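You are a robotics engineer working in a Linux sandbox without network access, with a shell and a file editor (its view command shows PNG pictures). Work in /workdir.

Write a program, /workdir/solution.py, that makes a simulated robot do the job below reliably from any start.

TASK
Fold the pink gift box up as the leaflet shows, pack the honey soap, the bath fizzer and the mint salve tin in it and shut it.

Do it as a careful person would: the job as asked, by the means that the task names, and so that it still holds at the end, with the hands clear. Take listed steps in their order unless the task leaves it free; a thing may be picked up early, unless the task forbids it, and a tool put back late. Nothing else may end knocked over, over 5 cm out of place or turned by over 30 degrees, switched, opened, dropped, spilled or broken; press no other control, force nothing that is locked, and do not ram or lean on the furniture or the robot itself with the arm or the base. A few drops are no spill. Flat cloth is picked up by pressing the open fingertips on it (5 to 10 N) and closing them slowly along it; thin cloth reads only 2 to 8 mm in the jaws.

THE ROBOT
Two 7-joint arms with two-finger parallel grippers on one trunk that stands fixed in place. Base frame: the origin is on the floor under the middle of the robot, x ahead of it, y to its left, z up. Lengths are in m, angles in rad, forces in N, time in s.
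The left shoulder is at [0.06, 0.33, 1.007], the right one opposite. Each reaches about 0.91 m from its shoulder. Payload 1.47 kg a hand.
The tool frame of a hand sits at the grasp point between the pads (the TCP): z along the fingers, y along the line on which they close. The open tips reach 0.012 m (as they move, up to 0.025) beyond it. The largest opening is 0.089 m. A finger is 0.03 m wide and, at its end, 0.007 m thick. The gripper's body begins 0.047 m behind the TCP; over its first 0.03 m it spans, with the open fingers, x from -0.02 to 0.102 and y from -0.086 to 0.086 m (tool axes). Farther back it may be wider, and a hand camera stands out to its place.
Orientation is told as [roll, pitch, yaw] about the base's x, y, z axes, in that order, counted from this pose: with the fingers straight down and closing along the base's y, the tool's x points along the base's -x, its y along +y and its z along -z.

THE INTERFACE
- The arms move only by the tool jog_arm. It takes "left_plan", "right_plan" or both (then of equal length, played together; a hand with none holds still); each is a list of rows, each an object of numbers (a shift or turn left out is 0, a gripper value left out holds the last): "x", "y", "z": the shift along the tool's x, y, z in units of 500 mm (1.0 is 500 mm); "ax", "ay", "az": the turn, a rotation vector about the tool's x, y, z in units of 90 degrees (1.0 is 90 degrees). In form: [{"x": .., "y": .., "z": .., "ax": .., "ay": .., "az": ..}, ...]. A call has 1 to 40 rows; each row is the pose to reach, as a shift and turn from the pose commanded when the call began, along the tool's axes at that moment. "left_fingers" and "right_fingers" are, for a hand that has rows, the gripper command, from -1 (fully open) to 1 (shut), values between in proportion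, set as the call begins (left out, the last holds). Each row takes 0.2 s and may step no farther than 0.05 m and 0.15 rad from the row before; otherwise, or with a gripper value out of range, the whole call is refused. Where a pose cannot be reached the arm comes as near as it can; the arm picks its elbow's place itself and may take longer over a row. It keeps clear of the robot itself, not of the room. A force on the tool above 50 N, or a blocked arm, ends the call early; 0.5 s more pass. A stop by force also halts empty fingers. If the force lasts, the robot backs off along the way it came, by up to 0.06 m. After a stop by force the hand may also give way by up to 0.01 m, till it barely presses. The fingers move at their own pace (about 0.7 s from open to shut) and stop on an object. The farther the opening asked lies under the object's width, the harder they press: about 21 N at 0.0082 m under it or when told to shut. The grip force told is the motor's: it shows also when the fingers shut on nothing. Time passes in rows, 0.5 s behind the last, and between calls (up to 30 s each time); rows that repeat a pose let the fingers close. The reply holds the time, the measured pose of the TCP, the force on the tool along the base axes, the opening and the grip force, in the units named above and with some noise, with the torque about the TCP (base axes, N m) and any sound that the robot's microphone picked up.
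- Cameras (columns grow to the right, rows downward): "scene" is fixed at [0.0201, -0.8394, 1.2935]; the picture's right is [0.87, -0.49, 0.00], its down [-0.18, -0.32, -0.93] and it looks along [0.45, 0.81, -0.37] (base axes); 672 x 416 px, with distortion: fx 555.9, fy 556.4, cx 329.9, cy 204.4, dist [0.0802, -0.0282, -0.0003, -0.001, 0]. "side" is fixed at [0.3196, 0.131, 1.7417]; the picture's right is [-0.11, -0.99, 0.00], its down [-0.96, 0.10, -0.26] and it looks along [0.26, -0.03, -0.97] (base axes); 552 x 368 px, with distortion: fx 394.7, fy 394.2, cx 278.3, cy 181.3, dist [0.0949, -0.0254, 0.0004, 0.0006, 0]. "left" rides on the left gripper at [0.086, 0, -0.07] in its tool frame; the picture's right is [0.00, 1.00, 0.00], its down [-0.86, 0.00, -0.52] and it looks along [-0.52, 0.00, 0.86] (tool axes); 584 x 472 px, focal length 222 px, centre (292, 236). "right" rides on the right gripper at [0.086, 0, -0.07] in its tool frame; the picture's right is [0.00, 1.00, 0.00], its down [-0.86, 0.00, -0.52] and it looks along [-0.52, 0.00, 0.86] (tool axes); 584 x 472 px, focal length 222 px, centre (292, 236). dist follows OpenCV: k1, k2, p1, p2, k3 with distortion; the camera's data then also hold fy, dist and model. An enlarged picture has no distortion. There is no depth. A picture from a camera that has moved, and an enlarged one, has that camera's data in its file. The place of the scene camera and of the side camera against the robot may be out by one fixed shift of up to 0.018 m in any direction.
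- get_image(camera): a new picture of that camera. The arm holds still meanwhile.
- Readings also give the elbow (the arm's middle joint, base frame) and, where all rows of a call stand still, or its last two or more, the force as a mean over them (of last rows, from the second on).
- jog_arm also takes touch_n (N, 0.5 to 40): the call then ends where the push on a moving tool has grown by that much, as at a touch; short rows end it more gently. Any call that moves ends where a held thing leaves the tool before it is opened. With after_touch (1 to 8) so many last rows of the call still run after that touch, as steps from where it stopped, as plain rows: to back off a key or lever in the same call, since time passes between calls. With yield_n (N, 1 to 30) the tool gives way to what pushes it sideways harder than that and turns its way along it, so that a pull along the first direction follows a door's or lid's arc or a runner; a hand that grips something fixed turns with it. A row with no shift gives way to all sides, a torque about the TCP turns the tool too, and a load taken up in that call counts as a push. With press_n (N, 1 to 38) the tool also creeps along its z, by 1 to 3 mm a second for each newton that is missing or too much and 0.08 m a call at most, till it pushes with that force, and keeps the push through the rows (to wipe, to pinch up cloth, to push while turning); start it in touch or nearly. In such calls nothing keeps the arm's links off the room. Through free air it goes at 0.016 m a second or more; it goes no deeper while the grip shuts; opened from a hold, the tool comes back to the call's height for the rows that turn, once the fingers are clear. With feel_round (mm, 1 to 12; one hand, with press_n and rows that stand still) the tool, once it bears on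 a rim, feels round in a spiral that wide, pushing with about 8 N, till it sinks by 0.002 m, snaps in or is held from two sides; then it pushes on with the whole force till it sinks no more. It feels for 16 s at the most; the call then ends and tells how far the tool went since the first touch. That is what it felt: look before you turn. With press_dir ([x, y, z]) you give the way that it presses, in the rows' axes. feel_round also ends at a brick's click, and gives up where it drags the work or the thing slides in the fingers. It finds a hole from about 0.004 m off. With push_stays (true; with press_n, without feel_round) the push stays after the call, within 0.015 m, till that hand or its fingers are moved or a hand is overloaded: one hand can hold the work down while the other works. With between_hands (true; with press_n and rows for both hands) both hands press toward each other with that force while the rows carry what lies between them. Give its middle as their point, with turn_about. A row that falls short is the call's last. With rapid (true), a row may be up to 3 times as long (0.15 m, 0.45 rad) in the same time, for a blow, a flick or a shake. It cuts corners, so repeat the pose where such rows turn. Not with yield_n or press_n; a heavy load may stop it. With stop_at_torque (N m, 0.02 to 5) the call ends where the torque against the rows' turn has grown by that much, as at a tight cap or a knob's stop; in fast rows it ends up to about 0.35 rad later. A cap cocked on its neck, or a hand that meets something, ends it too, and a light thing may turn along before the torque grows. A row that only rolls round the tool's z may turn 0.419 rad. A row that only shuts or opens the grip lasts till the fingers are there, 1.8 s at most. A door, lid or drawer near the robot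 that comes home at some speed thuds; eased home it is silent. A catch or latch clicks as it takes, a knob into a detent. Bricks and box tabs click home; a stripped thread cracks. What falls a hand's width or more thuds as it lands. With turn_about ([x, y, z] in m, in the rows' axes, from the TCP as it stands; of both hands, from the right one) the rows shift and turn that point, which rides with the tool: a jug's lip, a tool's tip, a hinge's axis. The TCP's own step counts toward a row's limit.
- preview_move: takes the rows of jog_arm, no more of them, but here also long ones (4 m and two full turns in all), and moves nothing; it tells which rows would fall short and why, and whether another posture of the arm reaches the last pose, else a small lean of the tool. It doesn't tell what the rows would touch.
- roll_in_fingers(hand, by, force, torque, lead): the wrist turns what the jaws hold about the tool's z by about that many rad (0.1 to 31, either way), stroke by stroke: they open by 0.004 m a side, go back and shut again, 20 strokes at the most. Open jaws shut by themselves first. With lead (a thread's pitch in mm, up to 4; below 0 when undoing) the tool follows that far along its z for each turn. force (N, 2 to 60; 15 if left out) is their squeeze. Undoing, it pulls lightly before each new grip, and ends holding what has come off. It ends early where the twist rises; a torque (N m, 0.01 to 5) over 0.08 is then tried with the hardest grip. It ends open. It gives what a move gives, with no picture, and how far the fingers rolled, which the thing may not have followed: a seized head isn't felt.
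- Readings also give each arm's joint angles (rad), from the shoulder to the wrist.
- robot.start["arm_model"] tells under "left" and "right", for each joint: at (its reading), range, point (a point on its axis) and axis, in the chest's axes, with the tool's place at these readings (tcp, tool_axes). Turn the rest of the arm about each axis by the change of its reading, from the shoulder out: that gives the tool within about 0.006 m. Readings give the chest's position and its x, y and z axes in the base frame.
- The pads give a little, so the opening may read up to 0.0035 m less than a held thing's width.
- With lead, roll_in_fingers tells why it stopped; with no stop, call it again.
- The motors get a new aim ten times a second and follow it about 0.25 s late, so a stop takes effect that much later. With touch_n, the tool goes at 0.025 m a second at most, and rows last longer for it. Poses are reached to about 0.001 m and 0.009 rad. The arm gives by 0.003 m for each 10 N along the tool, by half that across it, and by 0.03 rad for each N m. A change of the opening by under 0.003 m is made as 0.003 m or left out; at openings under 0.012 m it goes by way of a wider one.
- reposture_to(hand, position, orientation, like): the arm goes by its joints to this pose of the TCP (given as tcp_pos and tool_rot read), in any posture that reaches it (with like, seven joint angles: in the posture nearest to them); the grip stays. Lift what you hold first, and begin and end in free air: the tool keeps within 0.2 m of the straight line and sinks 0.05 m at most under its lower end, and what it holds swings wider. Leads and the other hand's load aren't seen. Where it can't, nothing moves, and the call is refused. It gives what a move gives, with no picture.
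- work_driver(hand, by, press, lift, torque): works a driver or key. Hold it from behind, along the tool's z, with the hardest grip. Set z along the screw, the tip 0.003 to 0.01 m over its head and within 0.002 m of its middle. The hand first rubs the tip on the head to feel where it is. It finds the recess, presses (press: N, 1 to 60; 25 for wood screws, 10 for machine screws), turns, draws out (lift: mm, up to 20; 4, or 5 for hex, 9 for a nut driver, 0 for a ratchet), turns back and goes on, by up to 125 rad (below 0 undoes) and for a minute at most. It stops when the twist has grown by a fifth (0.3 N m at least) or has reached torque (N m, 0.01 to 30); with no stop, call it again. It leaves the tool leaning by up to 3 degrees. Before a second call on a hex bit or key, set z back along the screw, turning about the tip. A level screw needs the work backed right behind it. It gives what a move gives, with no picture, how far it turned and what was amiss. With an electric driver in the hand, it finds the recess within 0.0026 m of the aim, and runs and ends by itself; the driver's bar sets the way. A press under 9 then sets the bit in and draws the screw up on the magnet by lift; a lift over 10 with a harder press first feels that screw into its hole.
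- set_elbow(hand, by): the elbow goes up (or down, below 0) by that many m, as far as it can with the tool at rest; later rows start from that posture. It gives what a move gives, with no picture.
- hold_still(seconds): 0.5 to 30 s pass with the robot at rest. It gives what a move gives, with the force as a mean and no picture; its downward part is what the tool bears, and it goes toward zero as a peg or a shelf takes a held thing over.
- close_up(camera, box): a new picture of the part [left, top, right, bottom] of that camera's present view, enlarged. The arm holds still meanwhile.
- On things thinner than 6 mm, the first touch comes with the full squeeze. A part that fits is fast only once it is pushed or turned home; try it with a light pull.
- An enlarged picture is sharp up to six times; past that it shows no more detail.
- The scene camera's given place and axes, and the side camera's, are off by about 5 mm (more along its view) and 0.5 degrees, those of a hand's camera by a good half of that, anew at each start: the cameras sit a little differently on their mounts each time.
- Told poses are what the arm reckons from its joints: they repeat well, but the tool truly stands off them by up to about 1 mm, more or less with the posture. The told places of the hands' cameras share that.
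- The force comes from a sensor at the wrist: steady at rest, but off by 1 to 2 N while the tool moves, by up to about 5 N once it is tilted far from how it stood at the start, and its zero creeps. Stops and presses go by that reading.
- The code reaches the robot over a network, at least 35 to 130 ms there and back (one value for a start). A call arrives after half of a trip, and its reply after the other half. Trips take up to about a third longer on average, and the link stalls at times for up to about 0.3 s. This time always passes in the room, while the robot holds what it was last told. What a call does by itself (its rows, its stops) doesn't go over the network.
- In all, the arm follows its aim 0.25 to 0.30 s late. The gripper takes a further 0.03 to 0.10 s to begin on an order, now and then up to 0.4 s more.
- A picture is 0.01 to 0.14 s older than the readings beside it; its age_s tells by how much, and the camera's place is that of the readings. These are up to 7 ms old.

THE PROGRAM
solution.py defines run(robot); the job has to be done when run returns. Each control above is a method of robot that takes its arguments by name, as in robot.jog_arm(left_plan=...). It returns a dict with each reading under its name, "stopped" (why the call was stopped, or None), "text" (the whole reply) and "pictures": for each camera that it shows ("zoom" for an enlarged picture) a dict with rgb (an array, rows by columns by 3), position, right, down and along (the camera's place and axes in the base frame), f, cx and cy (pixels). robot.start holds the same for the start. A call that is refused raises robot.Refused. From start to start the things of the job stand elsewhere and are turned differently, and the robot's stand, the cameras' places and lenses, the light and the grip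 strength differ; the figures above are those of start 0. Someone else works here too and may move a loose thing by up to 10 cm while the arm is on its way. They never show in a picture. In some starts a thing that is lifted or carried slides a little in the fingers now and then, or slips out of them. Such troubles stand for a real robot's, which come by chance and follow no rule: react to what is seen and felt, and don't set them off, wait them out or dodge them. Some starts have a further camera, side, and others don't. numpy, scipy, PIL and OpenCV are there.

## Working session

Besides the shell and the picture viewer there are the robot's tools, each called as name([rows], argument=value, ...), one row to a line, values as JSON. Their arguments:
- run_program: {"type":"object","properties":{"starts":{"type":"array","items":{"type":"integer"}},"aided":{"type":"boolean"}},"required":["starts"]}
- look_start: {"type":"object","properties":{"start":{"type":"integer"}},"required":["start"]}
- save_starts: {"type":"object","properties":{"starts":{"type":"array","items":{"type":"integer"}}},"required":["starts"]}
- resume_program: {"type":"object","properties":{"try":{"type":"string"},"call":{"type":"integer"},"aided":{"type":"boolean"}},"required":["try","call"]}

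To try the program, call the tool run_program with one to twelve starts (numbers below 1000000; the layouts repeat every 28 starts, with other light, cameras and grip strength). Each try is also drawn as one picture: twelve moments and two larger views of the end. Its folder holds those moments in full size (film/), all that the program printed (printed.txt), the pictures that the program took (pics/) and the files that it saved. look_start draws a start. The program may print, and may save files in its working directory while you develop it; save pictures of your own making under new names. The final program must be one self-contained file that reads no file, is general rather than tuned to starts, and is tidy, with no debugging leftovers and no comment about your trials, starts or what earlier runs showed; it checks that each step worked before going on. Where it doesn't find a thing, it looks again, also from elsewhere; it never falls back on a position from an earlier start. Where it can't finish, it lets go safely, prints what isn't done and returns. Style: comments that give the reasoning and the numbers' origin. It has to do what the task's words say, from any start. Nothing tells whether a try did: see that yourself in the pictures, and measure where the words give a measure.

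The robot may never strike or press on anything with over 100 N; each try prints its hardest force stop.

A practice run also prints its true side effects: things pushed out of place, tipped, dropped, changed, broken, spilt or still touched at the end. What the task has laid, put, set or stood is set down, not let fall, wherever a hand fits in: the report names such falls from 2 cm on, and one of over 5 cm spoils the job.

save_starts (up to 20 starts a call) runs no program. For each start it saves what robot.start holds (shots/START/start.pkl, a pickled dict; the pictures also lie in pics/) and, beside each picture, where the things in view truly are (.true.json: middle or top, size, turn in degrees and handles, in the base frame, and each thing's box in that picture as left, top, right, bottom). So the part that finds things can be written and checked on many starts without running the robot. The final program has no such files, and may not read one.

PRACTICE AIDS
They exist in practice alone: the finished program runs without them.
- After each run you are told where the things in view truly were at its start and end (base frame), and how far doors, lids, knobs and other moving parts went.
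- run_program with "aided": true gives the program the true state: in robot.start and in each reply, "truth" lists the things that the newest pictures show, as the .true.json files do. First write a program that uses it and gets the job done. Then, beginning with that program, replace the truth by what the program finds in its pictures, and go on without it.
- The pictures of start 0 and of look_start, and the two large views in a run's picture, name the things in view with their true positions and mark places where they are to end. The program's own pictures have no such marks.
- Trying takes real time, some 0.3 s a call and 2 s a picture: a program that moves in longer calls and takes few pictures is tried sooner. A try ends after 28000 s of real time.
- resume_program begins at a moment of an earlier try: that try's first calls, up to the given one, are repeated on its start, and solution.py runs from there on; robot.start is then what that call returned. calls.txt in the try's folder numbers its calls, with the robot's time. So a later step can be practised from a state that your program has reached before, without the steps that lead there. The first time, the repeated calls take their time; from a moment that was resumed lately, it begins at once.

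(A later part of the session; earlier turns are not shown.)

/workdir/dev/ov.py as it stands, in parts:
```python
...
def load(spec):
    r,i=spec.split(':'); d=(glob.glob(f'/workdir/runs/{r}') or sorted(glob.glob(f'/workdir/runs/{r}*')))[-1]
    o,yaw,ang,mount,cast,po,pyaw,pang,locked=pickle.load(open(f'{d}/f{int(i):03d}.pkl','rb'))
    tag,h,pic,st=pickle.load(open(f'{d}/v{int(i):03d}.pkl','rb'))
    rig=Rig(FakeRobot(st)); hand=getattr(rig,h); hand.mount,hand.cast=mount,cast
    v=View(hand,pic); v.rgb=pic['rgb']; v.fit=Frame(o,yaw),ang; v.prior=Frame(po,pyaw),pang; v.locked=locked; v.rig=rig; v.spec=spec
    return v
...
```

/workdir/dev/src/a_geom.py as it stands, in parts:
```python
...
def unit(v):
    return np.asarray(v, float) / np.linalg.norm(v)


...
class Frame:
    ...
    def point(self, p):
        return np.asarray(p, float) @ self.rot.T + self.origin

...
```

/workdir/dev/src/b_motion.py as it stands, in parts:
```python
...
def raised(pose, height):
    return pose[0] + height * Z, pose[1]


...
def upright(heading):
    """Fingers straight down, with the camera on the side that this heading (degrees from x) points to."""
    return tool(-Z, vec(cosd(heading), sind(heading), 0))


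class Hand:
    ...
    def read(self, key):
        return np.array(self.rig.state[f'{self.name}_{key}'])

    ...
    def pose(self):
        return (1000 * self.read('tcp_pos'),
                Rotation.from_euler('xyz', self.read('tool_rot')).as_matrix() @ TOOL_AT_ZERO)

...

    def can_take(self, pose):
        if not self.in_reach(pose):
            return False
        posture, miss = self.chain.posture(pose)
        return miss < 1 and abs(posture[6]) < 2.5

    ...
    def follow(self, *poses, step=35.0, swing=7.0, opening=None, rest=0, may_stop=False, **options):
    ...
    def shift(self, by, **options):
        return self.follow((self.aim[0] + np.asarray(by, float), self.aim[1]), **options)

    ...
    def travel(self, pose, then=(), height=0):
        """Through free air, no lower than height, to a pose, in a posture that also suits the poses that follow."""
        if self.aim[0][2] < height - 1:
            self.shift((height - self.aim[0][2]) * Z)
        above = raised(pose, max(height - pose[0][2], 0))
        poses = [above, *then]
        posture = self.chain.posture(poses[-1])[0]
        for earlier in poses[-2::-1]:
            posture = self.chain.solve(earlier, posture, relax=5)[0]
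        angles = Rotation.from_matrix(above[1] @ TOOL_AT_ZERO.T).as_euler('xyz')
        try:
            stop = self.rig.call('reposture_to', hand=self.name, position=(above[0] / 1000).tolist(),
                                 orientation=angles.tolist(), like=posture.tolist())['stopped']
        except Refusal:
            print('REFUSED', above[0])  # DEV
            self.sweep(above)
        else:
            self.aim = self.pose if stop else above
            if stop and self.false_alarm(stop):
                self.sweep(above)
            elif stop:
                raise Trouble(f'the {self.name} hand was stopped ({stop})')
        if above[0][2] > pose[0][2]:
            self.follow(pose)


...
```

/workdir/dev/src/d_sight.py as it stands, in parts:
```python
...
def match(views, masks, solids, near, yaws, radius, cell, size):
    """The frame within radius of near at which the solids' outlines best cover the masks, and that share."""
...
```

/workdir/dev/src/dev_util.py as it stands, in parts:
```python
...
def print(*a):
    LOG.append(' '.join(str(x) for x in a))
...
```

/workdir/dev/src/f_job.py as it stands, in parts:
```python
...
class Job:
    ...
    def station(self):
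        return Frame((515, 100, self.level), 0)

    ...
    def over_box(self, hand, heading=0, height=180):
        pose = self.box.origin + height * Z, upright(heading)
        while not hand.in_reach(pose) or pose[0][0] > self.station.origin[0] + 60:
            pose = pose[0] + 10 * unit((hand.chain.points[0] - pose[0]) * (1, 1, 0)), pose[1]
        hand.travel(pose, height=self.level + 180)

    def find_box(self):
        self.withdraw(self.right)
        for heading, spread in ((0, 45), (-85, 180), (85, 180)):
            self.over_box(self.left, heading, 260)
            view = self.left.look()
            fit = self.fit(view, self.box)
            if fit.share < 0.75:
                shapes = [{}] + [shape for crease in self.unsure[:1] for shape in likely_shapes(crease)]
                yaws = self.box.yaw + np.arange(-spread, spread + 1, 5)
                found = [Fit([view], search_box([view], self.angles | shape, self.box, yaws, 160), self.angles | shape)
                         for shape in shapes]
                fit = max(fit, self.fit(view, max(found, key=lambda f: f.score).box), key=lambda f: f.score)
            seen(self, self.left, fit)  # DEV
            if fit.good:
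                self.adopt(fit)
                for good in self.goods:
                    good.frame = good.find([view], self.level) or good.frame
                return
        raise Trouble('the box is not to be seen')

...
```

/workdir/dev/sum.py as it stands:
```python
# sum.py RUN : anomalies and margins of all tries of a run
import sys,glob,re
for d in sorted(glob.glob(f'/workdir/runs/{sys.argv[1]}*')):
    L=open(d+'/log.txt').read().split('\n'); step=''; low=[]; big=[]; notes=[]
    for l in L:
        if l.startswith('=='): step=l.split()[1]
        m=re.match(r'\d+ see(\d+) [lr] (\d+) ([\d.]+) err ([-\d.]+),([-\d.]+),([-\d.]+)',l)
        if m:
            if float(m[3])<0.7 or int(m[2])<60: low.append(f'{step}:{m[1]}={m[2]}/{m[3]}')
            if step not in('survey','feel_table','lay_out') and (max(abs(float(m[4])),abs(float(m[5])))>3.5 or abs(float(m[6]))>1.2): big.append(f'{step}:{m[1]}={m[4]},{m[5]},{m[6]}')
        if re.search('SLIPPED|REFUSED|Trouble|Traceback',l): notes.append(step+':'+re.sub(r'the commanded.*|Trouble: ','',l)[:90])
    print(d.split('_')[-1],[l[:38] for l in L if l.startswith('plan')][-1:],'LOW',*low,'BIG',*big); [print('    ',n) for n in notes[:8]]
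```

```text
truly, parts that move: pink gift box left front ear turns from 90 (shut) to 0 (open) degrees: -0 at the start, -23.4 to 146.1 on the way, 89.6 at the end; pink gift box left side turns from 90 (shut) to 0 (open) degrees: 0 at the start, 0 to 146.2 on the way, 89.2 at the end; pink gift box front wall turns from 90 (shut) to 0 (open) degrees: -0 at the start, -0 to 90.6 on the way, 89.4 at the end; pink gift box wall top turns from 90 (shut) to 0 (open) degrees: -0 at the start, -0 to 98.2 on the way, 88.7 at the end; pink gift box inner wall turns from 90 (shut) to 0 (open) degrees: 0 at the start, 0 to 109.1 on the way, 90.4 at the end; pink gift box left back ear turns from 90 (shut) to 0 (open) degrees: 0 at the start, -23.8 to 145.4 on the way, 89.4 at the end; pink gift box back wall turns from 90 (shut) to 0 (open) degrees: -0 at the start, -1.9 to 90.5 on the way, 88 at the end; pink gift box right front ear turns from 90 (shut) to 0 (open) degrees: -0 at the start, -24.2 to 146.5 on the way, 89.6 at the end
DONE

start 19: the program ran to its end; ended at 999 s after 481 calls; force stops 0; side effects: none; picture: runs/053_start19/film.png
truly, at the start (base frame, m): pink gift box middle [0.529, 0.098, 0.741], turned 20.0 degrees; honey soap middle [0.581, -0.289, 0.75], turned 162.0 degrees; pink gift box inside top [0.528, 0.099, 0.743], turned 20.0 degrees; bath fizzer middle [0.541, -0.165, 0.75], turned -106.0 degrees; mint salve tin middle [0.716, -0.234, 0.749], turned 100.0 degrees; pink gift box left side middle [0.424, 0.06, 0.741], turned to 0.0 degrees (shut 90.0, open 0.0); pink gift box left back ear middle [0.388, 0.159, 0.741], turned to 0.0 degrees (shut 90.0, open 0.0); pink gift box back wall middle [0.492, 0.198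, 0.741], turned to -0.0 degrees (shut 90.0, open 0.0); pink gift box left front ear middle [0.462, -0.041, 0.741], turned to -0.0 degrees (shut 90.0, open 0.0); pink gift box front wall middle [0.565, -0.002, 0.741], turned to -0.0 degrees (shut 90.0, open 0.0); pink gift box left lid wing middle [0.362, 0.261, 0.741], turned to 0.0 degrees (shut 90.0, open 0.0); pink gift box lid middle [0.458, 0.292, 0.741], turned to -0.0 degrees (shut 90.0, open 0.0); pink gift box right side middle [0.633, 0.136, 0.741], turned to 0.0 degrees (shut 90.0, open 0.0); pink gift box wall top middle [0.575, -0.028, 0.741], turned to -0.0 degrees (shut 90.0, open 0.0); pink gift box right back ear middle [0.597, 0.235, 0.741], turned to 0.0 degrees (shut 90.0, open 0.0); pink gift box inner wall middle [0.584, -0.054, 0.741], turned to -0.0 degrees (shut 90.0, open 0.0)
truly, at the end (base frame, m): pink gift box middle [0.516, 0.101, 0.741], turned 0.0 degrees; honey soap middle [0.48, 0.097, 0.753], turned -90.0 degrees; pink gift box inside top [0.516, 0.103, 0.743], turned 0.0 degrees; bath fizzer middle [0.551, 0.074, 0.753], turned -31.0 degrees; mint salve tin middle [0.551, 0.132, 0.753], turned 160.0 degrees; pink gift box left back ear middle [0.457, 0.18, 0.766], turned to 89.4 degrees (shut 90.0, open 0.0); pink gift box back wall middle [0.516, 0.184, 0.766], turned to 87.4 degrees (shut 90.0, open 0.0); pink gift box right back ear middle [0.575, 0.18, 0.766], turned to 89.4 degrees (shut 90.0, open 0.0); pink gift box lid middle [0.516, 0.108, 0.79], turned to 92.7 degrees (shut 90.0, open 0.0); pink gift box left lid wing middle [0.433, 0.105, 0.771], turned to 87.8 degrees (shut 90.0, open 0.0); pink gift box left side middle [0.429, 0.101, 0.766], turned to 89.3 degrees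 (shut 90.0, open 0.0); pink gift box right lid wing middle [0.599, 0.105, 0.771], turned to 87.8 degrees (shut 90.0, open 0.0); pink gift box wall top middle [0.516, 0.023, 0.791], turned to 89.9 degrees (shut 90.0, open 0.0); pink gift box right side middle [0.603, 0.101, 0.766], turned to 89.3 degrees (shut 90.0, open 0.0); pink gift box left front ear middle [0.458, 0.023, 0.766], turned to 89.6 degrees (shut 90.0, open 0.0); pink gift box front wall middle [0.516, 0.019, 0.766], turned to 89.4 degrees (shut 90.0, open 0.0)
truly, parts that move: pink gift box left side turns from 90 (shut) to 0 (open) degrees: 0 at the start, 0 to 146.5 on the way, 89.3 at the end; pink gift box left back ear turns from 90 (shut) to 0 (open) degrees: 0 at the start, -24.5 to 145.1 on the way, 89.4 at the end; pink gift box back wall turns from 90 (shut) to 0 (open) degrees: -0 at the start, -1.9 to 90.5 on the way, 87.4 at the end; pink gift box left front ear turns from 90 (shut) to 0 (open) degrees: -0 at the start, -24.1 to 146 on the way, 89.6 at the end; pink gift box front wall turns from 90 (shut) to 0 (open) degrees: -0 at the start, -0 to 90.6 on the way, 89.4 at the end; pink gift box left lid wing turns from 90 (shut) to 0 (open) degrees: 0 at the start, 0 to 147.7 on the way, 87.8 at the end; pink gift box lid turns from 90 (shut) to 0 (open) degrees: -0 at the start, -2.5 to 92.7 on the way, 92.7 at the end; pink gift box right side turns from 90 (shut) to 0 (open) degrees: 0 at the start, 0 to 146.1 on the way, 89.3 at the end
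DONE

start 20: the program ran to its end; ended at 1016 s after 504 calls; force stops 0; side effects: none; picture: runs/053_start20/film.png
truly, at the start (base frame, m): pink gift box middle [0.625, 0.191, 0.741], turned 56.0 degrees; honey soap middle [0.61, -0.262, 0.75], turned -15.0 degrees; pink gift box inside top [0.624, 0.192, 0.743], turned 56.0 degrees; bath fizzer middle [0.512, -0.127, 0.75], turned -163.0 degrees; mint salve tin middle [0.635, -0.094, 0.749], turned -40.0 degrees; pink gift box left lid wing middle [0.395, 0.225, 0.741], turned to 0.0 degrees (shut 90.0, open 0.0); pink gift box left back ear middle [0.476, 0.158, 0.741], turned to 0.0 degrees (shut 90.0, open 0.0); pink gift box lid middle [0.453, 0.307, 0.741], turned to -0.0 degrees (shut 90.0, open 0.0); pink gift box back wall middle [0.537, 0.25, 0.741], turned to -0.0 degrees (shut 90.0, open 0.0); pink gift box lid flap middle [0.373, 0.36, 0.741], turned to 0.0 degrees (shut 90.0, open 0.0); pink gift box left side middle [0.563, 0.099, 0.741], turned to 0.0 degrees (shut 90.0, open 0.0); pink gift box right lid wing middle [0.507, 0.392, 0.741], turned to 0.0 degrees (shut 90.0, open 0.0); pink gift box right back ear middle [0.6, 0.342, 0.741], turned to 0.0 degrees (shut 90.0, open 0.0); pink gift box right side middle [0.687, 0.283, 0.741], turned to 0.0 degrees (shut 90.0, open 0.0); pink gift box left front ear middle [0.653, 0.039, 0.741], turned to -0.0 degrees (shut 90.0, open 0.0); pink gift box front wall middle [0.714, 0.132, 0.741], turned to -0.0 degrees (shut 90.0, open 0.0)
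truly, at the end (base frame, m): pink gift box middle [0.518, 0.103, 0.741], turned 0.0 degrees; honey soap middle [0.481, 0.101, 0.753], turned 90.0 degrees; pink gift box inside top [0.518, 0.105, 0.743], turned 0.0 degrees; bath fizzer middle [0.552, 0.078, 0.753], turned -87.0 degrees; mint salve tin middle [0.551, 0.135, 0.753], turned 36.0 degrees; pink gift box left back ear middle [0.458, 0.181, 0.766], turned to 90.0 degrees (shut 90.0, open 0.0); pink gift box back wall middle [0.518, 0.185, 0.766], turned to 87.8 degrees (shut 90.0, open 0.0); pink gift box right back ear middle [0.577, 0.181, 0.766], turned to 90.0 degrees (shut 90.0, open 0.0); pink gift box lid middle [0.518, 0.11, 0.79], turned to 92.2 degrees (shut 90.0, open 0.0); pink gift box left lid wing middle [0.435, 0.106, 0.772], turned to 88.1 degrees (shut 90.0, open 0.0); pink gift box left side middle [0.431, 0.103, 0.766], turned to 89.2 degrees (shut 90.0, open 0.0); pink gift box right lid wing middle [0.6, 0.107, 0.771], turned to 87.7 degrees (shut 90.0, open 0.0); pink gift box right side middle [0.604, 0.103, 0.766], turned to 89.2 degrees (shut 90.0, open 0.0); pink gift box wall top middle [0.518, 0.024, 0.791], turned to 88.2 degrees (shut 90.0, open 0.0); pink gift box left front ear middle [0.46, 0.024, 0.766], turned to 89.6 degrees (shut 90.0, open 0.0); pink gift box front wall middle [0.518, 0.021, 0.766], turned to 89.4 degrees (shut 90.0, open 0.0)
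truly, parts that move: pink gift box left lid wing turns from 90 (shut) to 0 (open) degrees: 0 at the start, 0 to 148.1 on the way, 88.1 at the end; pink gift box left back ear turns from 90 (shut) to 0 (open) degrees: 0 at the start, -25.5 to 146.1 on the way, 90 at the end; pink gift box lid turns from 90 (shut) to 0 (open) degrees: -0 at the start, -2.7 to 92.2 on the way, 92.2 at the end; pink gift box back wall turns from 90 (shut) to 0 (open) degrees: -0 at the start, -1.8 to 90.5 on the way, 87.8 at the end; pink gift box lid flap turns from 90 (shut) to 0 (open) degrees: 0 at the start, -2.4 to 121.3 on the way, 87.5 at the end; pink gift box left side turns from 90 (shut) to 0 (open) degrees: 0 at the start, 0 to 146.8 on the way, 89.2 at the end; pink gift box right lid wing turns from 90 (shut) to 0 (open) degrees: 0 at the start, -0.6 to 146.9 on the way, 87.7 at the end; pink gift box right back ear turns from 90 (shut) to 0 (open) degrees: 0 at the start, -25.9 to 146.2 on the way, 90 at the end
DONE

start 21: the program ran to its end; ended at 1082 s after 511 calls; force stops 0; side effects: none; picture: runs/053_start21/film.png
truly, at the start (base frame, m): pink gift box middle [0.644, 0.172, 0.741], turned -12.0 degrees; honey soap middle [0.576, -0.08, 0.75], turned -40.0 degrees; pink gift box inside top [0.644, 0.174, 0.743], turned -12.0 degrees; bath fizzer middle [0.717, -0.033, 0.75], turned -143.0 degrees; mint salve tin middle [0.68, -0.135, 0.749], turned 132.0 degrees; pink gift box left side middle [0.535, 0.195, 0.741], turned to 0.0 degrees (shut 90.0, open 0.0); pink gift box left back ear middle [0.557, 0.298, 0.741], turned to 0.0 degrees (shut 90.0, open 0.0); pink gift box left front ear middle [0.513, 0.09, 0.741], turned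 to -0.0 degrees (shut 90.0, open 0.0); pink gift box left lid wing middle [0.589, 0.399, 0.741], turned to 0.0 degrees (shut 90.0, open 0.0); pink gift box back wall middle [0.666, 0.276, 0.741], turned to -0.0 degrees (shut 90.0, open 0.0); pink gift box inner wall middle [0.611, 0.014, 0.741], turned to 0.0 degrees (shut 90.0, open 0.0); pink gift box front wall middle [0.622, 0.068, 0.741], turned to -0.0 degrees (shut 90.0, open 0.0); pink gift box wall top middle [0.616, 0.041, 0.741], turned to -0.0 degrees (shut 90.0, open 0.0); pink gift box lid middle [0.687, 0.375, 0.741], turned to 0.0 degrees (shut 90.0, open 0.0); pink gift box right side middle [0.753, 0.149, 0.741], turned to 0.0 degrees (shut 90.0, open 0.0); pink gift box right back ear middle [0.774, 0.253, 0.741], turned to 0.0 degrees (shut 90.0, open 0.0)
truly, at the end (base frame, m): pink gift box middle [0.564, 0.104, 0.741], turned 0.0 degrees; honey soap middle [0.529, 0.102, 0.753], turned 90.0 degrees; pink gift box inside top [0.564, 0.106, 0.743], turned 0.0 degrees; bath fizzer middle [0.6, 0.077, 0.753], turned -68.0 degrees; mint salve tin middle [0.6, 0.135, 0.753], turned -153.0 degrees; pink gift box left back ear middle [0.504, 0.182, 0.766], turned to 89.6 degrees (shut 90.0, open 0.0); pink gift box back wall middle [0.564, 0.187, 0.766], turned to 87.8 degrees (shut 90.0, open 0.0); pink gift box right back ear middle [0.623, 0.183, 0.766], turned to 89.6 degrees (shut 90.0, open 0.0); pink gift box left lid wing middle [0.481, 0.108, 0.772], turned to 88.3 degrees (shut 90.0, open 0.0); pink gift box lid middle [0.564, 0.111, 0.791], turned to 92.1 degrees (shut 90.0, open 0.0); pink gift box left side middle [0.477, 0.104, 0.766], turned to 89.2 degrees (shut 90.0, open 0.0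); pink gift box left front ear middle [0.506, 0.026, 0.766], turned to 89.6 degrees (shut 90.0, open 0.0); pink gift box right lid wing middle [0.646, 0.108, 0.772], turned to 87.7 degrees (shut 90.0, open 0.0)
truly, parts that move: pink gift box left side turns from 90 (shut) to 0 (open) degrees: 0 at the start, 0 to 146.8 on the way, 89.2 at the end; pink gift box left back ear turns from 90 (shut) to 0 (open) degrees: 0 at the start, -25.5 to 146.2 on the way, 89.6 at the end; pink gift box left front ear turns from 90 (shut) to 0 (open) degrees: -0 at the start, -25 to 146 on the way, 89.6 at the end; pink gift box left lid wing turns from 90 (shut) to 0 (open) degrees: 0 at the start, 0 to 148.2 on the way, 88.3 at the end; pink gift box back wall turns from 90 (shut) to 0 (open) degrees: -0 at the start, -1.9 to 90.5 on the way, 87.8 at the end; pink gift box inner wall turns from 90 (shut) to 0 (open) degrees: 0 at the start, 0 to 108.1 on the way, 91 at the end; pink gift box front wall turns from 90 (shut) to 0 (open) degrees: -0 at the start, -0 to 90.6 on the way, 89.4 at the end; pink gift box wall top turns from 90 (shut) to 0 (open) degrees: -0 at the start, -0 to 97.7 on the way, 88.2 at the end
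TROUBLE pack  
TROUBLE pack  
DONE

start 23: the program ran to its end; ended at 1037 s after 489 calls; force stops 0; side effects: none; picture: runs/053_start23/film.png
truly, at the start (base frame, m): pink gift box middle [0.588, 0.177, 0.741], turned -9.0 degrees; honey soap middle [0.439, -0.063, 0.75], turned 56.0 degrees; pink gift box inside top [0.589, 0.179, 0.743], turned -9.0 degrees; bath fizzer middle [0.521, -0.196, 0.75], turned -8.0 degrees; mint salve tin middle [0.562, -0.119, 0.749], turned 64.0 degrees; pink gift box left side middle [0.478, 0.195, 0.741], turned to 0.0 degrees (shut 90.0, open 0.0); pink gift box left back ear middle [0.495, 0.299, 0.741], turned to 0.0 degrees (shut 90.0, open 0.0); pink gift box left front ear middle [0.462, 0.088, 0.741], turned to -0.0 degrees (shut 90.0, open 0.0); pink gift box back wall middle [0.605, 0.282, 0.741], turned to -0.0 degrees (shut 90.0, open 0.0); pink gift box left lid wing middle [0.521, 0.401, 0.741], turned to 0.0 degrees (shut 90.0, open 0.0); pink gift box front wall middle [0.572, 0.072, 0.741], turned to -0.0 degrees (shut 90.0, open 0.0); pink gift box wall top middle [0.567, 0.045, 0.741], turned to -0.0 degrees (shut 90.0, open 0.0); pink gift box inner wall middle [0.563, 0.018, 0.741], turned to 0.0 degrees (shut 90.0, open 0.0); pink gift box lid middle [0.621, 0.382, 0.741], turned to 0.0 degrees (shut 90.0, open 0.0); pink gift box right side middle [0.698, 0.16, 0.741], turned to 0.0 degrees (shut 90.0, open 0.0)
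truly, at the end (base frame, m): pink gift box middle [0.515, 0.102, 0.741], turned 0.0 degrees; honey soap middle [0.481, 0.096, 0.753], turned 90.0 degrees; pink gift box inside top [0.515, 0.104, 0.743], turned 0.0 degrees; bath fizzer middle [0.552, 0.074, 0.753], turned 52.0 degrees; mint salve tin middle [0.552, 0.132, 0.753], turned 139.0 degrees; pink gift box left back ear middle [0.456, 0.181, 0.766], turned to 89.5 degrees (shut 90.0, open 0.0); pink gift box back wall middle [0.515, 0.185, 0.766], turned to 88.2 degrees (shut 90.0, open 0.0); pink gift box right back ear middle [0.574, 0.181, 0.766], turned to 89.5 degrees (shut 90.0, open 0.0); pink gift box lid middle [0.515, 0.109, 0.791], turned to 91.5 degrees (shut 90.0, open 0.0); pink gift box left lid wing middle [0.433, 0.106, 0.772], turned to 88.1 degrees (shut 90.0, open 0.0); pink gift box left side middle [0.428, 0.102, 0.766], turned to 89.1 degrees (shut 90.0, open 0.0); pink gift box right lid wing middle [0.598, 0.106, 0.772], turned to 87.7 degrees (shut 90.0, open 0.0); pink gift box wall top middle [0.515, 0.024, 0.791], turned to 88.3 degrees (shut 90.0, open 0.0); pink gift box right side middle [0.602, 0.103, 0.766], turned to 89.1 degrees (shut 90.0, open 0.0); pink gift box left front ear middle [0.458, 0.024, 0.766], turned to 89.6 degrees (shut 90.0, open 0.0); pink gift box front wall middle [0.515, 0.021, 0.766], turned to 89.4 degrees (shut 90.0, open 0.0)
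truly, parts that move: pink gift box left side turns from 90 (shut) to 0 (open) degrees: 0 at the start, 0 to 146.4 on the way, 89.1 at the end; pink gift box left back ear turns from 90 (shut) to 0 (open) degrees: 0 at the start, -24.2 to 146 on the way, 89.5 at the end; pink gift box left front ear turns from 90 (shut) to 0 (open) degrees: -0 at the start, -23.8 to 146.1 on the way, 89.6 at the end; pink gift box back wall turns from 90 (shut) to 0 (open) degrees: -0 at the start, -1.8 to 90.5 on the way, 88.2 at the end; pink gift box left lid wing turns from 90 (shut) to 0 (open) degrees: 0 at the start, 0 to 148.1 on the way, 88.1 at the end; pink gift box front wall turns from 90 (shut) to 0 (open) degrees: -0 at the start, -0 to 90.6 on the way, 89.4 at the end; pink gift box wall top turns from 90 (shut) to 0 (open) degrees: -0 at the start, -0 to 98.2 on the way, 88.3 at the end; pink gift box inner wall turns from 90 (shut) to 0 (open) degrees: 0 at the start, 0 to 108.9 on the way, 90.9 at the end
DONE

start 24: the program ran to its end; ended at 1034 s after 504 calls; force stops 0; side effects: none; picture: runs/053_start24/film.png
truly, at the start (base frame, m): pink gift box middle [0.675, 0.1, 0.741], turned 20.0 degrees; honey soap middle [0.575, -0.22, 0.75], turned 106.0 degrees; pink gift box inside top [0.674, 0.102, 0.743], turned 20.0 degrees; bath fizzer middle [0.752, -0.244, 0.75], turned -11.0 degrees; mint salve tin middle [0.539, -0.1, 0.749], turned 161.0 degrees; pink gift box left back ear middle [0.535, 0.162, 0.741], turned to 0.0 degrees (shut 90.0, open 0.0); pink gift box left lid wing middle [0.509, 0.264, 0.741], turned to 0.0 degrees (shut 90.0, open 0.0); pink gift box left side middle [0.57, 0.063, 0.741], turned to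 0.0 degrees (shut 90.0, open 0.0); pink gift box back wall middle [0.639, 0.2, 0.741], turned to -0.0 degrees (shut 90.0, open 0.0); pink gift box lid middle [0.605, 0.295, 0.741], turned to 0.0 degrees (shut 90.0, open 0.0); pink gift box left front ear middle [0.606, -0.038, 0.741], turned to -0.0 degrees (shut 90.0, open 0.0); pink gift box lid flap middle [0.572, 0.386, 0.741], turned to 0.0 degrees (shut 90.0, open 0.0); pink gift box front wall middle [0.71, 0.0, 0.741], turned to -0.0 degrees (shut 90.0, open 0.0); pink gift box right back ear middle [0.744, 0.237, 0.741], turned to 0.0 degrees (shut 90.0, open 0.0); pink gift box right lid wing middle [0.699, 0.332, 0.741], turned to 0.0 degrees (shut 90.0, open 0.0); pink gift box wall top middle [0.72, -0.026, 0.741], turned to -0.0 degrees (shut 90.0, open 0.0)
truly, at the end (base frame, m): pink gift box middle [0.564, 0.103, 0.741], turned 0.0 degrees; honey soap middle [0.527, 0.099, 0.753], turned 90.0 degrees; pink gift box inside top [0.564, 0.104, 0.743], turned 0.0 degrees; bath fizzer middle [0.599, 0.077, 0.753], turned 47.0 degrees; mint salve tin middle [0.599, 0.134, 0.753], turned -120.0 degrees; pink gift box left back ear middle [0.505, 0.181, 0.766], turned to 89.4 degrees (shut 90.0, open 0.0); pink gift box back wall middle [0.564, 0.185, 0.766], turned to 87.3 degrees (shut 90.0, open 0.0); pink gift box right back ear middle [0.623, 0.181, 0.766], turned to 89.4 degrees (shut 90.0, open 0.0); pink gift box left lid wing middle [0.482, 0.106, 0.773], turned to 87.8 degrees (shut 90.0, open 0.0); pink gift box lid middle [0.564, 0.11, 0.791], turned to 91.9 degrees (shut 90.0, open 0.0); pink gift box left side middle [0.478, 0.102, 0.766], turned to 89.3 degrees (shut 90.0, open 0.0);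 pink gift box left front ear middle [0.507, 0.024, 0.766], turned to 89.6 degrees (shut 90.0, open 0.0); pink gift box wall top middle [0.565, 0.024, 0.791], turned to 90.0 degrees (shut 90.0, open 0.0)
truly, parts that move: pink gift box left back ear turns from 90 (shut) to 0 (open) degrees: 0 at the start, -24.5 to 146.6 on the way, 89.4 at the end; pink gift box left lid wing turns from 90 (shut) to 0 (open) degrees: 0 at the start, 0 to 147.5 on the way, 87.8 at the end; pink gift box left side turns from 90 (shut) to 0 (open) degrees: 0 at the start, 0 to 146.5 on the way, 89.3 at the end; pink gift box back wall turns from 90 (shut) to 0 (open) degrees: -0 at the start, -1.9 to 90.5 on the way, 87.3 at the end; pink gift box lid turns from 90 (shut) to 0 (open) degrees: 0 at the start, -2.9 to 91.9 on the way, 91.9 at the end; pink gift box left front ear turns from 90 (shut) to 0 (open) degrees: -0 at the start, -24.1 to 146.5 on the way, 89.6 at the end; pink gift box lid flap turns from 90 (shut) to 0 (open) degrees: 0 at the start, -2.4 to 121.3 on the way, 87.6 at the end; pink gift box front wall turns from 90 (shut) to 0 (open) degrees: -0 at the start, -0 to 90.6 on the way, 89.4 at the end
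TROUBLE pack  
DONE

start 25: the program ran to its end; ended at 1008 s after 501 calls; force stops 0; side effects: none; picture: runs/053_start25/film.png
truly, at the start (base frame, m): pink gift box middle [0.512, 0.195, 0.741], turned -21.0 degrees; honey soap middle [0.649, -0.188, 0.75], turned 54.0 degrees; pink gift box inside top [0.512, 0.197, 0.743], turned -21.0 degrees; bath fizzer middle [0.48, -0.159, 0.75], turned 103.0 degrees; mint salve tin middle [0.575, -0.091, 0.749], turned -56.0 degrees; pink gift box inner wall middle [0.454, 0.044, 0.741], turned to 0.0 degrees (shut 90.0, open 0.0); pink gift box wall top middle [0.464, 0.07, 0.741], turned to -0.0 degrees (shut 90.0, open 0.0); pink gift box left side middle [0.408, 0.235, 0.741], turned to 0.0 degrees (shut 90.0, open 0.0); pink gift box front wall middle [0.474, 0.096, 0.741], turned to -0.0 degrees (shut 90.0, open 0.0); pink gift box right front ear middle [0.577, 0.055, 0.741], turned to -0.0 degrees (shut 90.0, open 0.0); pink gift box left front ear middle [0.37, 0.135, 0.741], turned to -0.0 degrees (shut 90.0, open 0.0); pink gift box left back ear middle [0.446, 0.334, 0.741], turned to 0.0 degrees (shut 90.0, open 0.0); pink gift box back wall middle [0.55, 0.295, 0.741], turned to -0.0 degrees (shut 90.0, open 0.0); pink gift box right side middle [0.615, 0.156, 0.741], turned to 0.0 degrees (shut 90.0, open 0.0); pink gift box left lid wing middle [0.493, 0.428, 0.741], turned to 0.0 degrees (shut 90.0, open 0.0); pink gift box lid middle [0.586, 0.389, 0.741], turned to 0.0 degrees (shut 90.0, open 0.0)
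truly, at the end (base frame, m): pink gift box middle [0.515, 0.104, 0.741], turned 0.0 degrees; honey soap middle [0.479, 0.1, 0.753], turned 90.0 degrees; pink gift box inside top [0.515, 0.106, 0.743], turned 0.0 degrees; mint salve tin middle [0.55, 0.135, 0.753], turned 19.0 degrees; pink gift box left back ear middle [0.456, 0.182, 0.766], turned to 89.4 degrees (shut 90.0, open 0.0); pink gift box back wall middle [0.515, 0.187, 0.766], turned to 87.4 degrees (shut 90.0, open 0.0); pink gift box right back ear middle [0.574, 0.182, 0.766], turned to 89.4 degrees (shut 90.0, open 0.0); pink gift box lid middle [0.515, 0.111, 0.791], turned to 92.3 degrees (shut 90.0, open 0.0); pink gift box left lid wing middle [0.433, 0.108, 0.772], turned to 87.8 degrees (shut 90.0, open 0.0); pink gift box left side middle [0.429, 0.104, 0.766], turned to 89.4 degrees (shut 90.0, open 0.0); pink gift box right lid wing middle [0.598, 0.108, 0.772], turned to 87.8 degrees (shut 90.0, open 0.0); pink gift box right side middle [0.602, 0.104, 0.766], turned to 89.4 degrees (shut 90.0, open 0.0); pink gift box wall top middle [0.515, 0.025, 0.79], turned to 90.7 degrees (shut 90.0, open 0.0); pink gift box left front ear middle [0.458, 0.025, 0.766], turned to 89.6 degrees (shut 90.0, open 0.0); pink gift box front wall middle [0.515, 0.022, 0.766], turned to 89.4 degrees (shut 90.0, open 0.0)
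truly, parts that move: pink gift box inner wall turns from 90 (shut) to 0 (open) degrees: 0 at the start, 0 to 109.4 on the way, 88.4 at the end; pink gift box wall top turns from 90 (shut) to 0 (open) degrees: -0 at the start, -0 to 98.2 on the way, 90.7 at the end; pink gift box left side turns from 90 (shut) to 0 (open) degrees: 0 at the start, 0 to 145.9 on the way, 89.4 at the end; pink gift box front wall turns from 90 (shut) to 0 (open) degrees: -0 at the start, -0 to 90.6 on the way, 89.4 at the end; pink gift box right front ear turns from 90 (shut) to 0 (open) degrees: -0 at the start, -22.7 to 146.2 on the way, 89.6 at the end; pink gift box left front ear turns from 90 (shut) to 0 (open) degrees: -0 at the start, -22.5 to 145.7 on the way, 89.6 at the end; pink gift box left back ear turns from 90 (shut) to 0 (open) degrees: 0 at the start, -22.8 to 145.9 on the way, 89.4 at the end; pink gift box back wall turns from 90 (shut) to 0 (open) degrees: -0 at the start, -1.9 to 90.5 on the way, 87.4 at the end
DONE
```

```bash
cd /workdir; python3 dev/sum.py 053; grep -n "honey\|mint\|bath" runs/053_start25/log.txt | tail -14; ls runs/053_start25/film
```

```text
start14 ['plan [555.  100.  740.2] 33.4856469973'] LOW front_ears:26=116/0.69 back_ears:34=142/0.66 BIG
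start15 ['plan [585.  100.  740.2] -15.047257325'] LOW front_ears:23=111/0.69 BIG lid_parts:38=-0.3,-4.3,-0.1
start16 ['plan [535.  100.  739.9] 11.6457104129'] LOW front_ears:25=108/0.65 BIG
start17 ['plan [515.  100.  739.4] 34.1115529395'] LOW front_ears:27=168/0.68 front_ears:28=143/0.69 BIG
start18 ['plan [575.  100.  740.7] -22.827663909'] LOW front_ears:24=154/0.69 front_ears:25=121/0.68 BIG lid_parts:40=1.6,-5.0,0.2
start19 ['plan [525.  100.  740.4] 20.2335690416'] LOW BIG
start20 ['plan [515.  100.  739.9] 56.4145963888'] LOW front_ears:26=150/0.67 BIG
start21 ['plan [635.  100.  739.4] -11.659201261'] LOW front_ears:27=126/0.63 BIG
     pack:the right hand was stopped (out of reach). Letting go.
     pack:the right hand was stopped (out of reach). Letting go.
start23 ['plan [535.  100.  739.6] -9.0810347680'] LOW front_ears:25=162/0.68 front_ears:26=116/0.67 BIG
start24 ['plan [625. 100. 740.] 19.7031588140353'] LOW survey:4=458/0.59 front_ears:25=132/0.68 BIG lid_parts:40=-1.9,-4.3,-0.3
     pack:the right hand was stopped (stopped in row 3 (right hand): the held thing left the tool; 
start25 ['plan [525.   70.  740.4] -21.251864490'] LOW front_ears:27=136/0.63 front_ears:28=108/0.67 BIG lid_parts:43=0.2,-4.7,-0.3
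start9 ['plan [605. 140. 740.] 32.7150610917980'] LOW survey:4=440/0.62 front_ears:27=118/0.66 BIG
127:mint  [ 158.1 -176.4] 0.45 False
128:bath  [  26.5 -286.9] 0.74 False
129:417 see45 honey 650,-186 h56 l0 1.07 err 1,2,0
134:honey [-36.   -1.9] 0.72 True
135:mint  [ 158.3 -176.5] 0.45 False
136:bath  [  26.2 -287.6] 0.70 False
137:435 see47 mint  674,-75 h30 l0 1.09 err -0,0,0
142:honey [-35.8  -2.7] 0.74 True
143:mint  [36.2 32.9] 0.91 True
144:bath  [  25.8 -286.8] 0.73 False
145:453 see49 bath  542,-187 h30 l0 1.04 err 0,0,0
150:honey [-35.6  -1.6] 0.81 True
151:mint  [36.5 32.5] 0.90 True
152:bath  [ 36.6 -24.4] 1.01 True
00_0s.png
01_39s.png
02_75s.png
03_115s.png
04_165s.png
05_234s.png
06_330s.png
07_463s.png
08_654s.png
09_772s.png
10_905s.png
11_1008s.png
```

View /workdir/runs/053_start25/film.png

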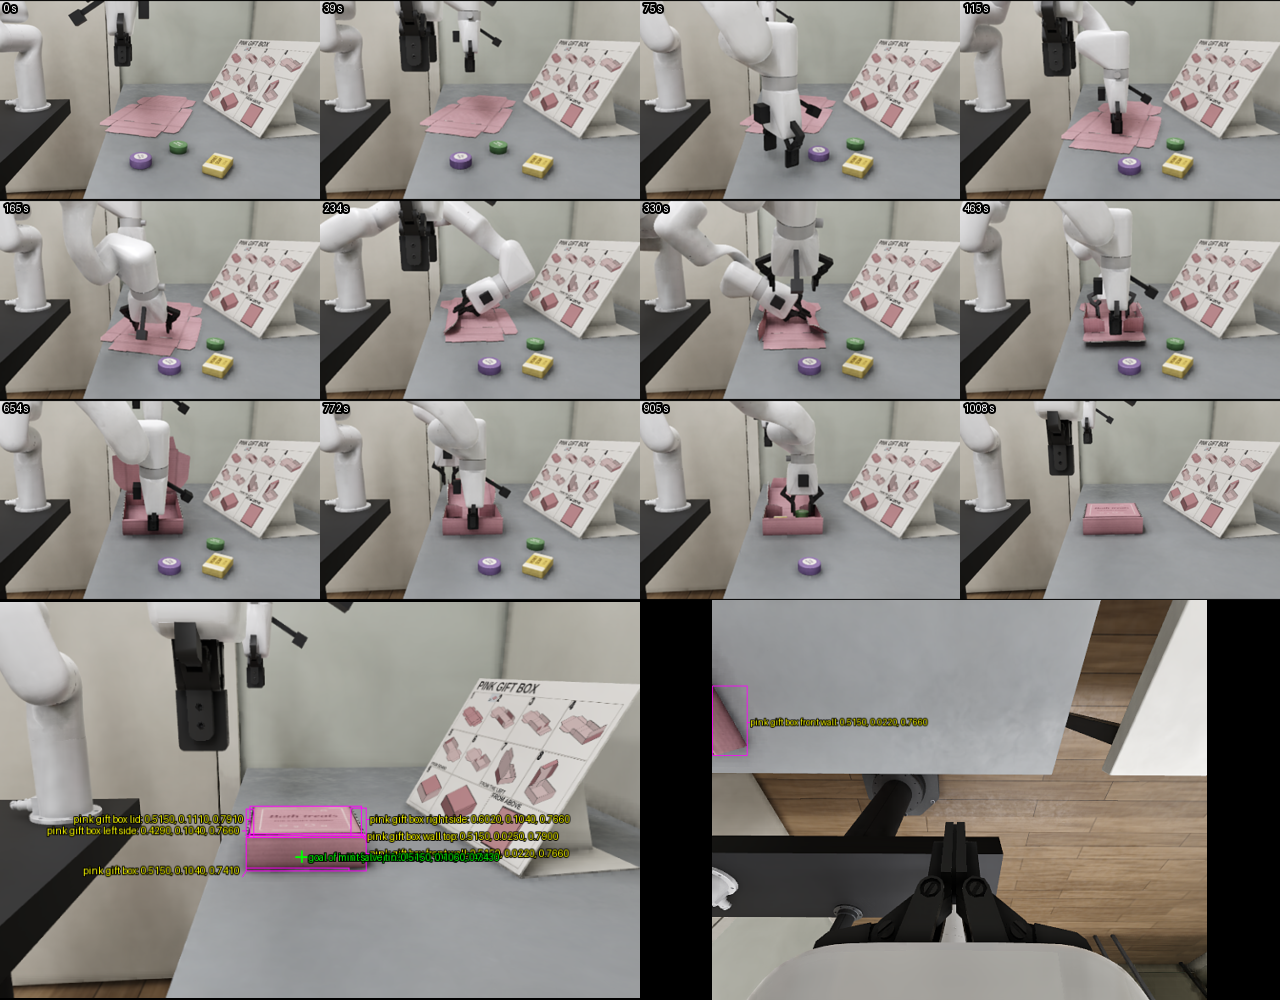

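```bash
cd /workdir && sed -n '/== pack/,/== shut/p' runs/053_start21/log.txt | cut -c1-260; echo; sed -n '/== survey/,/== calib/p' runs/053_start21/log.txt | cut -c1-200;  sed -n '/== pack/,/== shut/p' runs/053_start24/log.txt | cut -c1-260 | grep -A3 -B3 -i "trouble\|STOP"
```

```text
== pack 408 895.0
412 see43 r 170 0.85 err 1.0,0.6,0.1 FL~66(70)
honey [  11.4 -295.4] 0.74 False
mint  [ 121.7 -246. ] 0.45 False
bath  [ 153.4 -340.9] 0.45 False
415 see44 honey 576,-194 h46 l0 1.07 err 1,1,1
418 grasp r 12,-294,30 F-0,-0,-0 w46.0  
422 above r -36,0,94 F-0,-0,-1 w46.0  
424 down r -36,1,33 F0,-0,0 w46.0  box=563,101,741,0,0 stopped in row 9 (right hand):
429 see45 r 157 0.84 err 1.5,-0.1,0.2 FL~66(70)
honey [-37.9  -0.5] 0.76 True
mint  [ 120.9 -246.4] 0.45 False
bath  [ 152.6 -341.3] 0.45 False
433 see46 mint  688,-147 h30 l0 1.15 err 1,0,0
436 grasp r 122,-248,30 F-0,-0,0 w46.0  
440 above r 35,31,93 F-1,-0,-1 w46.0  
442 down r 35,31,33 F0,-0,0 w46.0  stopped in row 9 (right hand):
STOP out of reach [598.4 131.6 906.7] [-0.2 -0.1 -0.4] [ 0.7  1.2  0.2  0.4 -0.2  1.6 -0.8]
Trouble: the right hand was stopped (out of reach). Letting go.
TROUBLE pack  
STOP out of reach [597.  129.2 922.5] [ 0.1 -0.8 -0.6] [ 0.7  1.1  0.2  0.4 -0.1  1.6 -0.8]
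STOP out of reach [595.2 129.  930. ] [ 0.  -0.1 -0.5] [ 0.7  1.1  0.2  0.4 -0.1  1.6 -0.8]
Trouble: the right hand was stopped (out of reach). Letting go.
TROUBLE pack  
456 see47 l 204 0.91 err -1.8,-0.8,0.3 
459 see48 r 204 0.89 err 1.3,-0.0,0.1 FL~67(70)
honey [-37.9  -2.1] 0.82 True
mint  [36.1 31.6] 0.90 True
bath  [ 153.  -341.3] 0.45 False
463 see49 bath  718,-240 h30 l0 1.12 err 0,0,0
466 grasp r 154,-341,30 F-0,-0,-0 w48.3  
470 above r 35,-27,93 F-0,-0,-1 w48.3  
472 down r 35,-26,33 F-0,-0,0 w48.3  stopped in row 9 (right hand):
477 see50 r 161 0.81 err 1.5,-0.1,0.2 FL~67(70)
honey [-38.3  -0.5] 0.83 True
mint  [35.9 31.8] 0.92 True
bath  [ 35.8 -25.7] 1.05 True
== shut_lid 477 1012.6

== survey 0 0.0
8 see4 l 683 0.93 err -0.7,0.3,0.4 
11 see5 l 193 0.98 err -2.0,0.2,0.3 
15 see5 l 697 0.95 err -1.4,0.0,0.3 
level 739.4070646397131 edge 474.0 [array([-0.2,  0.3, -0.3, -0. , -0.1, -0. ]), array([ 1.1,  0.8,  4.5,  0. ,  0.2, -0.1])]
18 see6 l 190 0.99 err -2.3,-0.1,0.4 
== lay_out 18 40.9
plan [635.  100.  739.4] -11.659201261651873 left 1
22 see7 honey 576,-79 h322 l0 1.09 err -0,1,0
25 grasp r -14,-259,30 F0,0,-0 w46.0  box=644,172,741,-12,0 
27 above r 8,-374,58 F0,0,-1 w46.0  
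29 down r 8,-374,30 F0,0,0 w46.0  stopped in row 9 (right hand):
35 see8 mint  678,-136 h30 l0 1.12 err -2,-1,0
38 grasp r 99,-294,30 F-0,0,0 w46.0  
40 above r 108,-304,58 F0,1,-1 w46.0  
42 down r 108,-304,30 F0,0,-0 w46.0  stopped in row 9 (right hand):
48 see9 bath  717,-34 h30 l15 1.14 err -0,-1,0
51 grasp r 114,-186,30 F0,0,-0 w48.3  
53 above r 157,-389,58 F0,0,-1 w48.3  
55 down r 158,-388,30 F0,0,-0 w48.3  stopped in row 9 (right hand):
61 see10 l 195 0.97 err -2.0,0.1,0.3 
69 see11 l 196 0.94 err -2.9,-0.3,0.1 
77 see12 l 198 0.96 err -2.5,0.3,0.3 
== calibrate 77 142.4
401 see42 honey 575,-218 h102 l0 1.07 err -0,2,0
404 grasp r 10,-318,30 F1,-1,-0 w45.8  
408 above r -35,-0,94 F1,-1,-1 w45.8  
410 down r -36,0,33 F0,-1,1 w45.8  stopped in row 9 (right hand):
415 see43 r 186 0.83 err -0.9,-1.2,0.3 FL~66(71)
honey [-39.3  -2.2] 0.78 True
mint  [  93.3 -258.9] 0.45 False
--
419 see44 mint  657,-159 h30 l0 1.12 err -1,0,0
422 grasp r 93,-258,30 F0,-1,-0 w46.5  
426 above r 35,31,94 F1,-0,-1 w46.5  
428 down r 36,32,34 F1,-1,0 w46.5  stopped in row 9 (right hand):
433 see45 r 190 0.85 err -0.4,-0.9,0.2 FL~66(71)
honey [-38.9  -2.9] 0.80 True
mint  [34.9 32.5] 0.89 True
bath  [ 186.9 -346. ] 0.45 False
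437 see46 bath  751,-244 h30 l0 1.13 err -1,0,0
440 grasp r 185,-344,30 F0,-0,-0 w47.9  
STOP stopped in row 3 (right hand): the held thing left the tool; the commanded pose is now the measured one [ 750.8 -243.7  798.1] [ 0.3 -0.3 -0.8] [ 0.1  1.   0.   1.  -0.   1.1 -0.4]
Trouble: the right hand was stopped (stopped in row 3 (right hand): the held thing left the tool; the commanded pose is now the measured one). Letting go.
TROUBLE pack  
ALARM stopped in row 1 (right hand): the held thing left the tool;
449 see47 l 265 0.91 err -0.7,-2.0,0.0 
452 see48 r 198 0.86 err -0.9,-0.9,0.3 FL~67(71)
honey [-40.2  -1.8] 0.79 True
--
456 see49 bath  749,-243 h30 l0 1.12 err -1,-1,0
459 grasp r 184,-344,29 F0,-0,-0 w47.9  
463 above r 35,-26,93 F1,-1,-1 w47.9  
465 down r 35,-25,32 F1,-1,-0 w47.9  stopped in row 9 (right hand):
470 see50 r 188 0.85 err -0.8,-0.7,0.3 FL~67(71)
honey [-38.7  -1.9] 0.83 True
mint  [35.4 31.9] 0.90 True
```

```bash
cd /workdir && python3 - <<'E'
p='dev/src/b_motion.py'; s=open(p).read()
s=s.replace('''    def can_take(self, pose):
''','''    def drawn_in(self, pose):
        inward = unit((self.chain.points[0] - pose[0]) * (1, 1, 0))
        return next(filter(self.in_reach, [(pose[0] + by * inward, pose[1]) for by in range(0, 400, 10)]), pose)

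    def can_take(self, pose):
''')
s=s.replace("""            self.shift((height - self.aim[0][2]) * Z)
""","""            self.follow(self.drawn_in(raised(self.aim, height - self.aim[0][2])))
""")
open(p,'w').write(s)
p='dev/src/f_job.py'; s=open(p).read()
old=s[s.index("        pose = self.box.origin + height * Z, upright(heading)\n"):s.index("    def find_box(self):")]
new='''        point = self.box.origin + height * Z
        inward = hand.chain.points[0] - point
        point += inward * (1, 1, 0) * min(self.station.origin[0] + 60 - point[0], 0) / inward[0]
        hand.travel(hand.drawn_in((point, upright(heading))), height=self.level + 180)

'''
s=s.replace(old,new)
open(p,'w').write(s)
E
cat > dev/o18.py <<'E'
# which things moved while no hand was near them?
import glob,pickle,numpy as np
for d in sorted(glob.glob('/workdir/runs/05[0-3]_*')):
    last={}; out=[]
    L=open(d+'/log.txt').read()
    for f in sorted(glob.glob(d+'/v*.pkl')):
        st=pickle.load(open(f,'rb'))[3]
        for t in st.get('truth',[]):
            n=t['name']
            if n in('honey soap','bath fizzer','mint salve tin','pink gift box'):
                c=1000*np.array(t['centre'][:2])
                if n in last and np.linalg.norm(c-last[n][0])>15: out.append(f"{n.split()[-1]}@{last[n][1]}-{int(f[-7:-4])}:{np.linalg.norm(c-last[n][0]):.0f}")
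                last[n]=c,int(f[-7:-4])
    import re
    picks=[(m[2],int(m[1])) for m in re.finditer(r'see(\d+) (honey|mint|bath)',L)]
    key={'soap':'honey','tin':'mint','fizzer':'bath'}
    un=[o for o in out for n,a,b in [re.match(r'(\w+)@(\d+)-(\d+)',o).groups()] if (n!='box' and not any(k==key[n] and int(a)<=i<int(b) for k,i in picks)) or (n=='box' and (int(b)<=6 or int(b)>26))]
    print(d.split('/')[-1],*un)
E
python3 dev/o18.py
```

```text
050_start0
050_start1 box@32-33:18
050_start12
050_start13
051_start13
051_start22
051_start6 box@35-36:16 box@41-42:49
052_start10
052_start11 box@37-38:17
052_start2 box@35-36:16
052_start22
052_start26 box@33-34:16 box@39-40:49
052_start3
052_start4 box@35-36:16
052_start5
052_start7 box@34-35:19
052_start9
053_start14 box@35-36:18
053_start15 box@32-33:16
053_start16 box@34-35:16
053_start17
053_start18 box@34-35:15
053_start19 box@33-34:16
053_start20
053_start21 box@42-43:49
053_start23 box@35-36:16
053_start24 box@40-41:48
053_start25
053_start9 box@36-37:16 box@42-43:50
```

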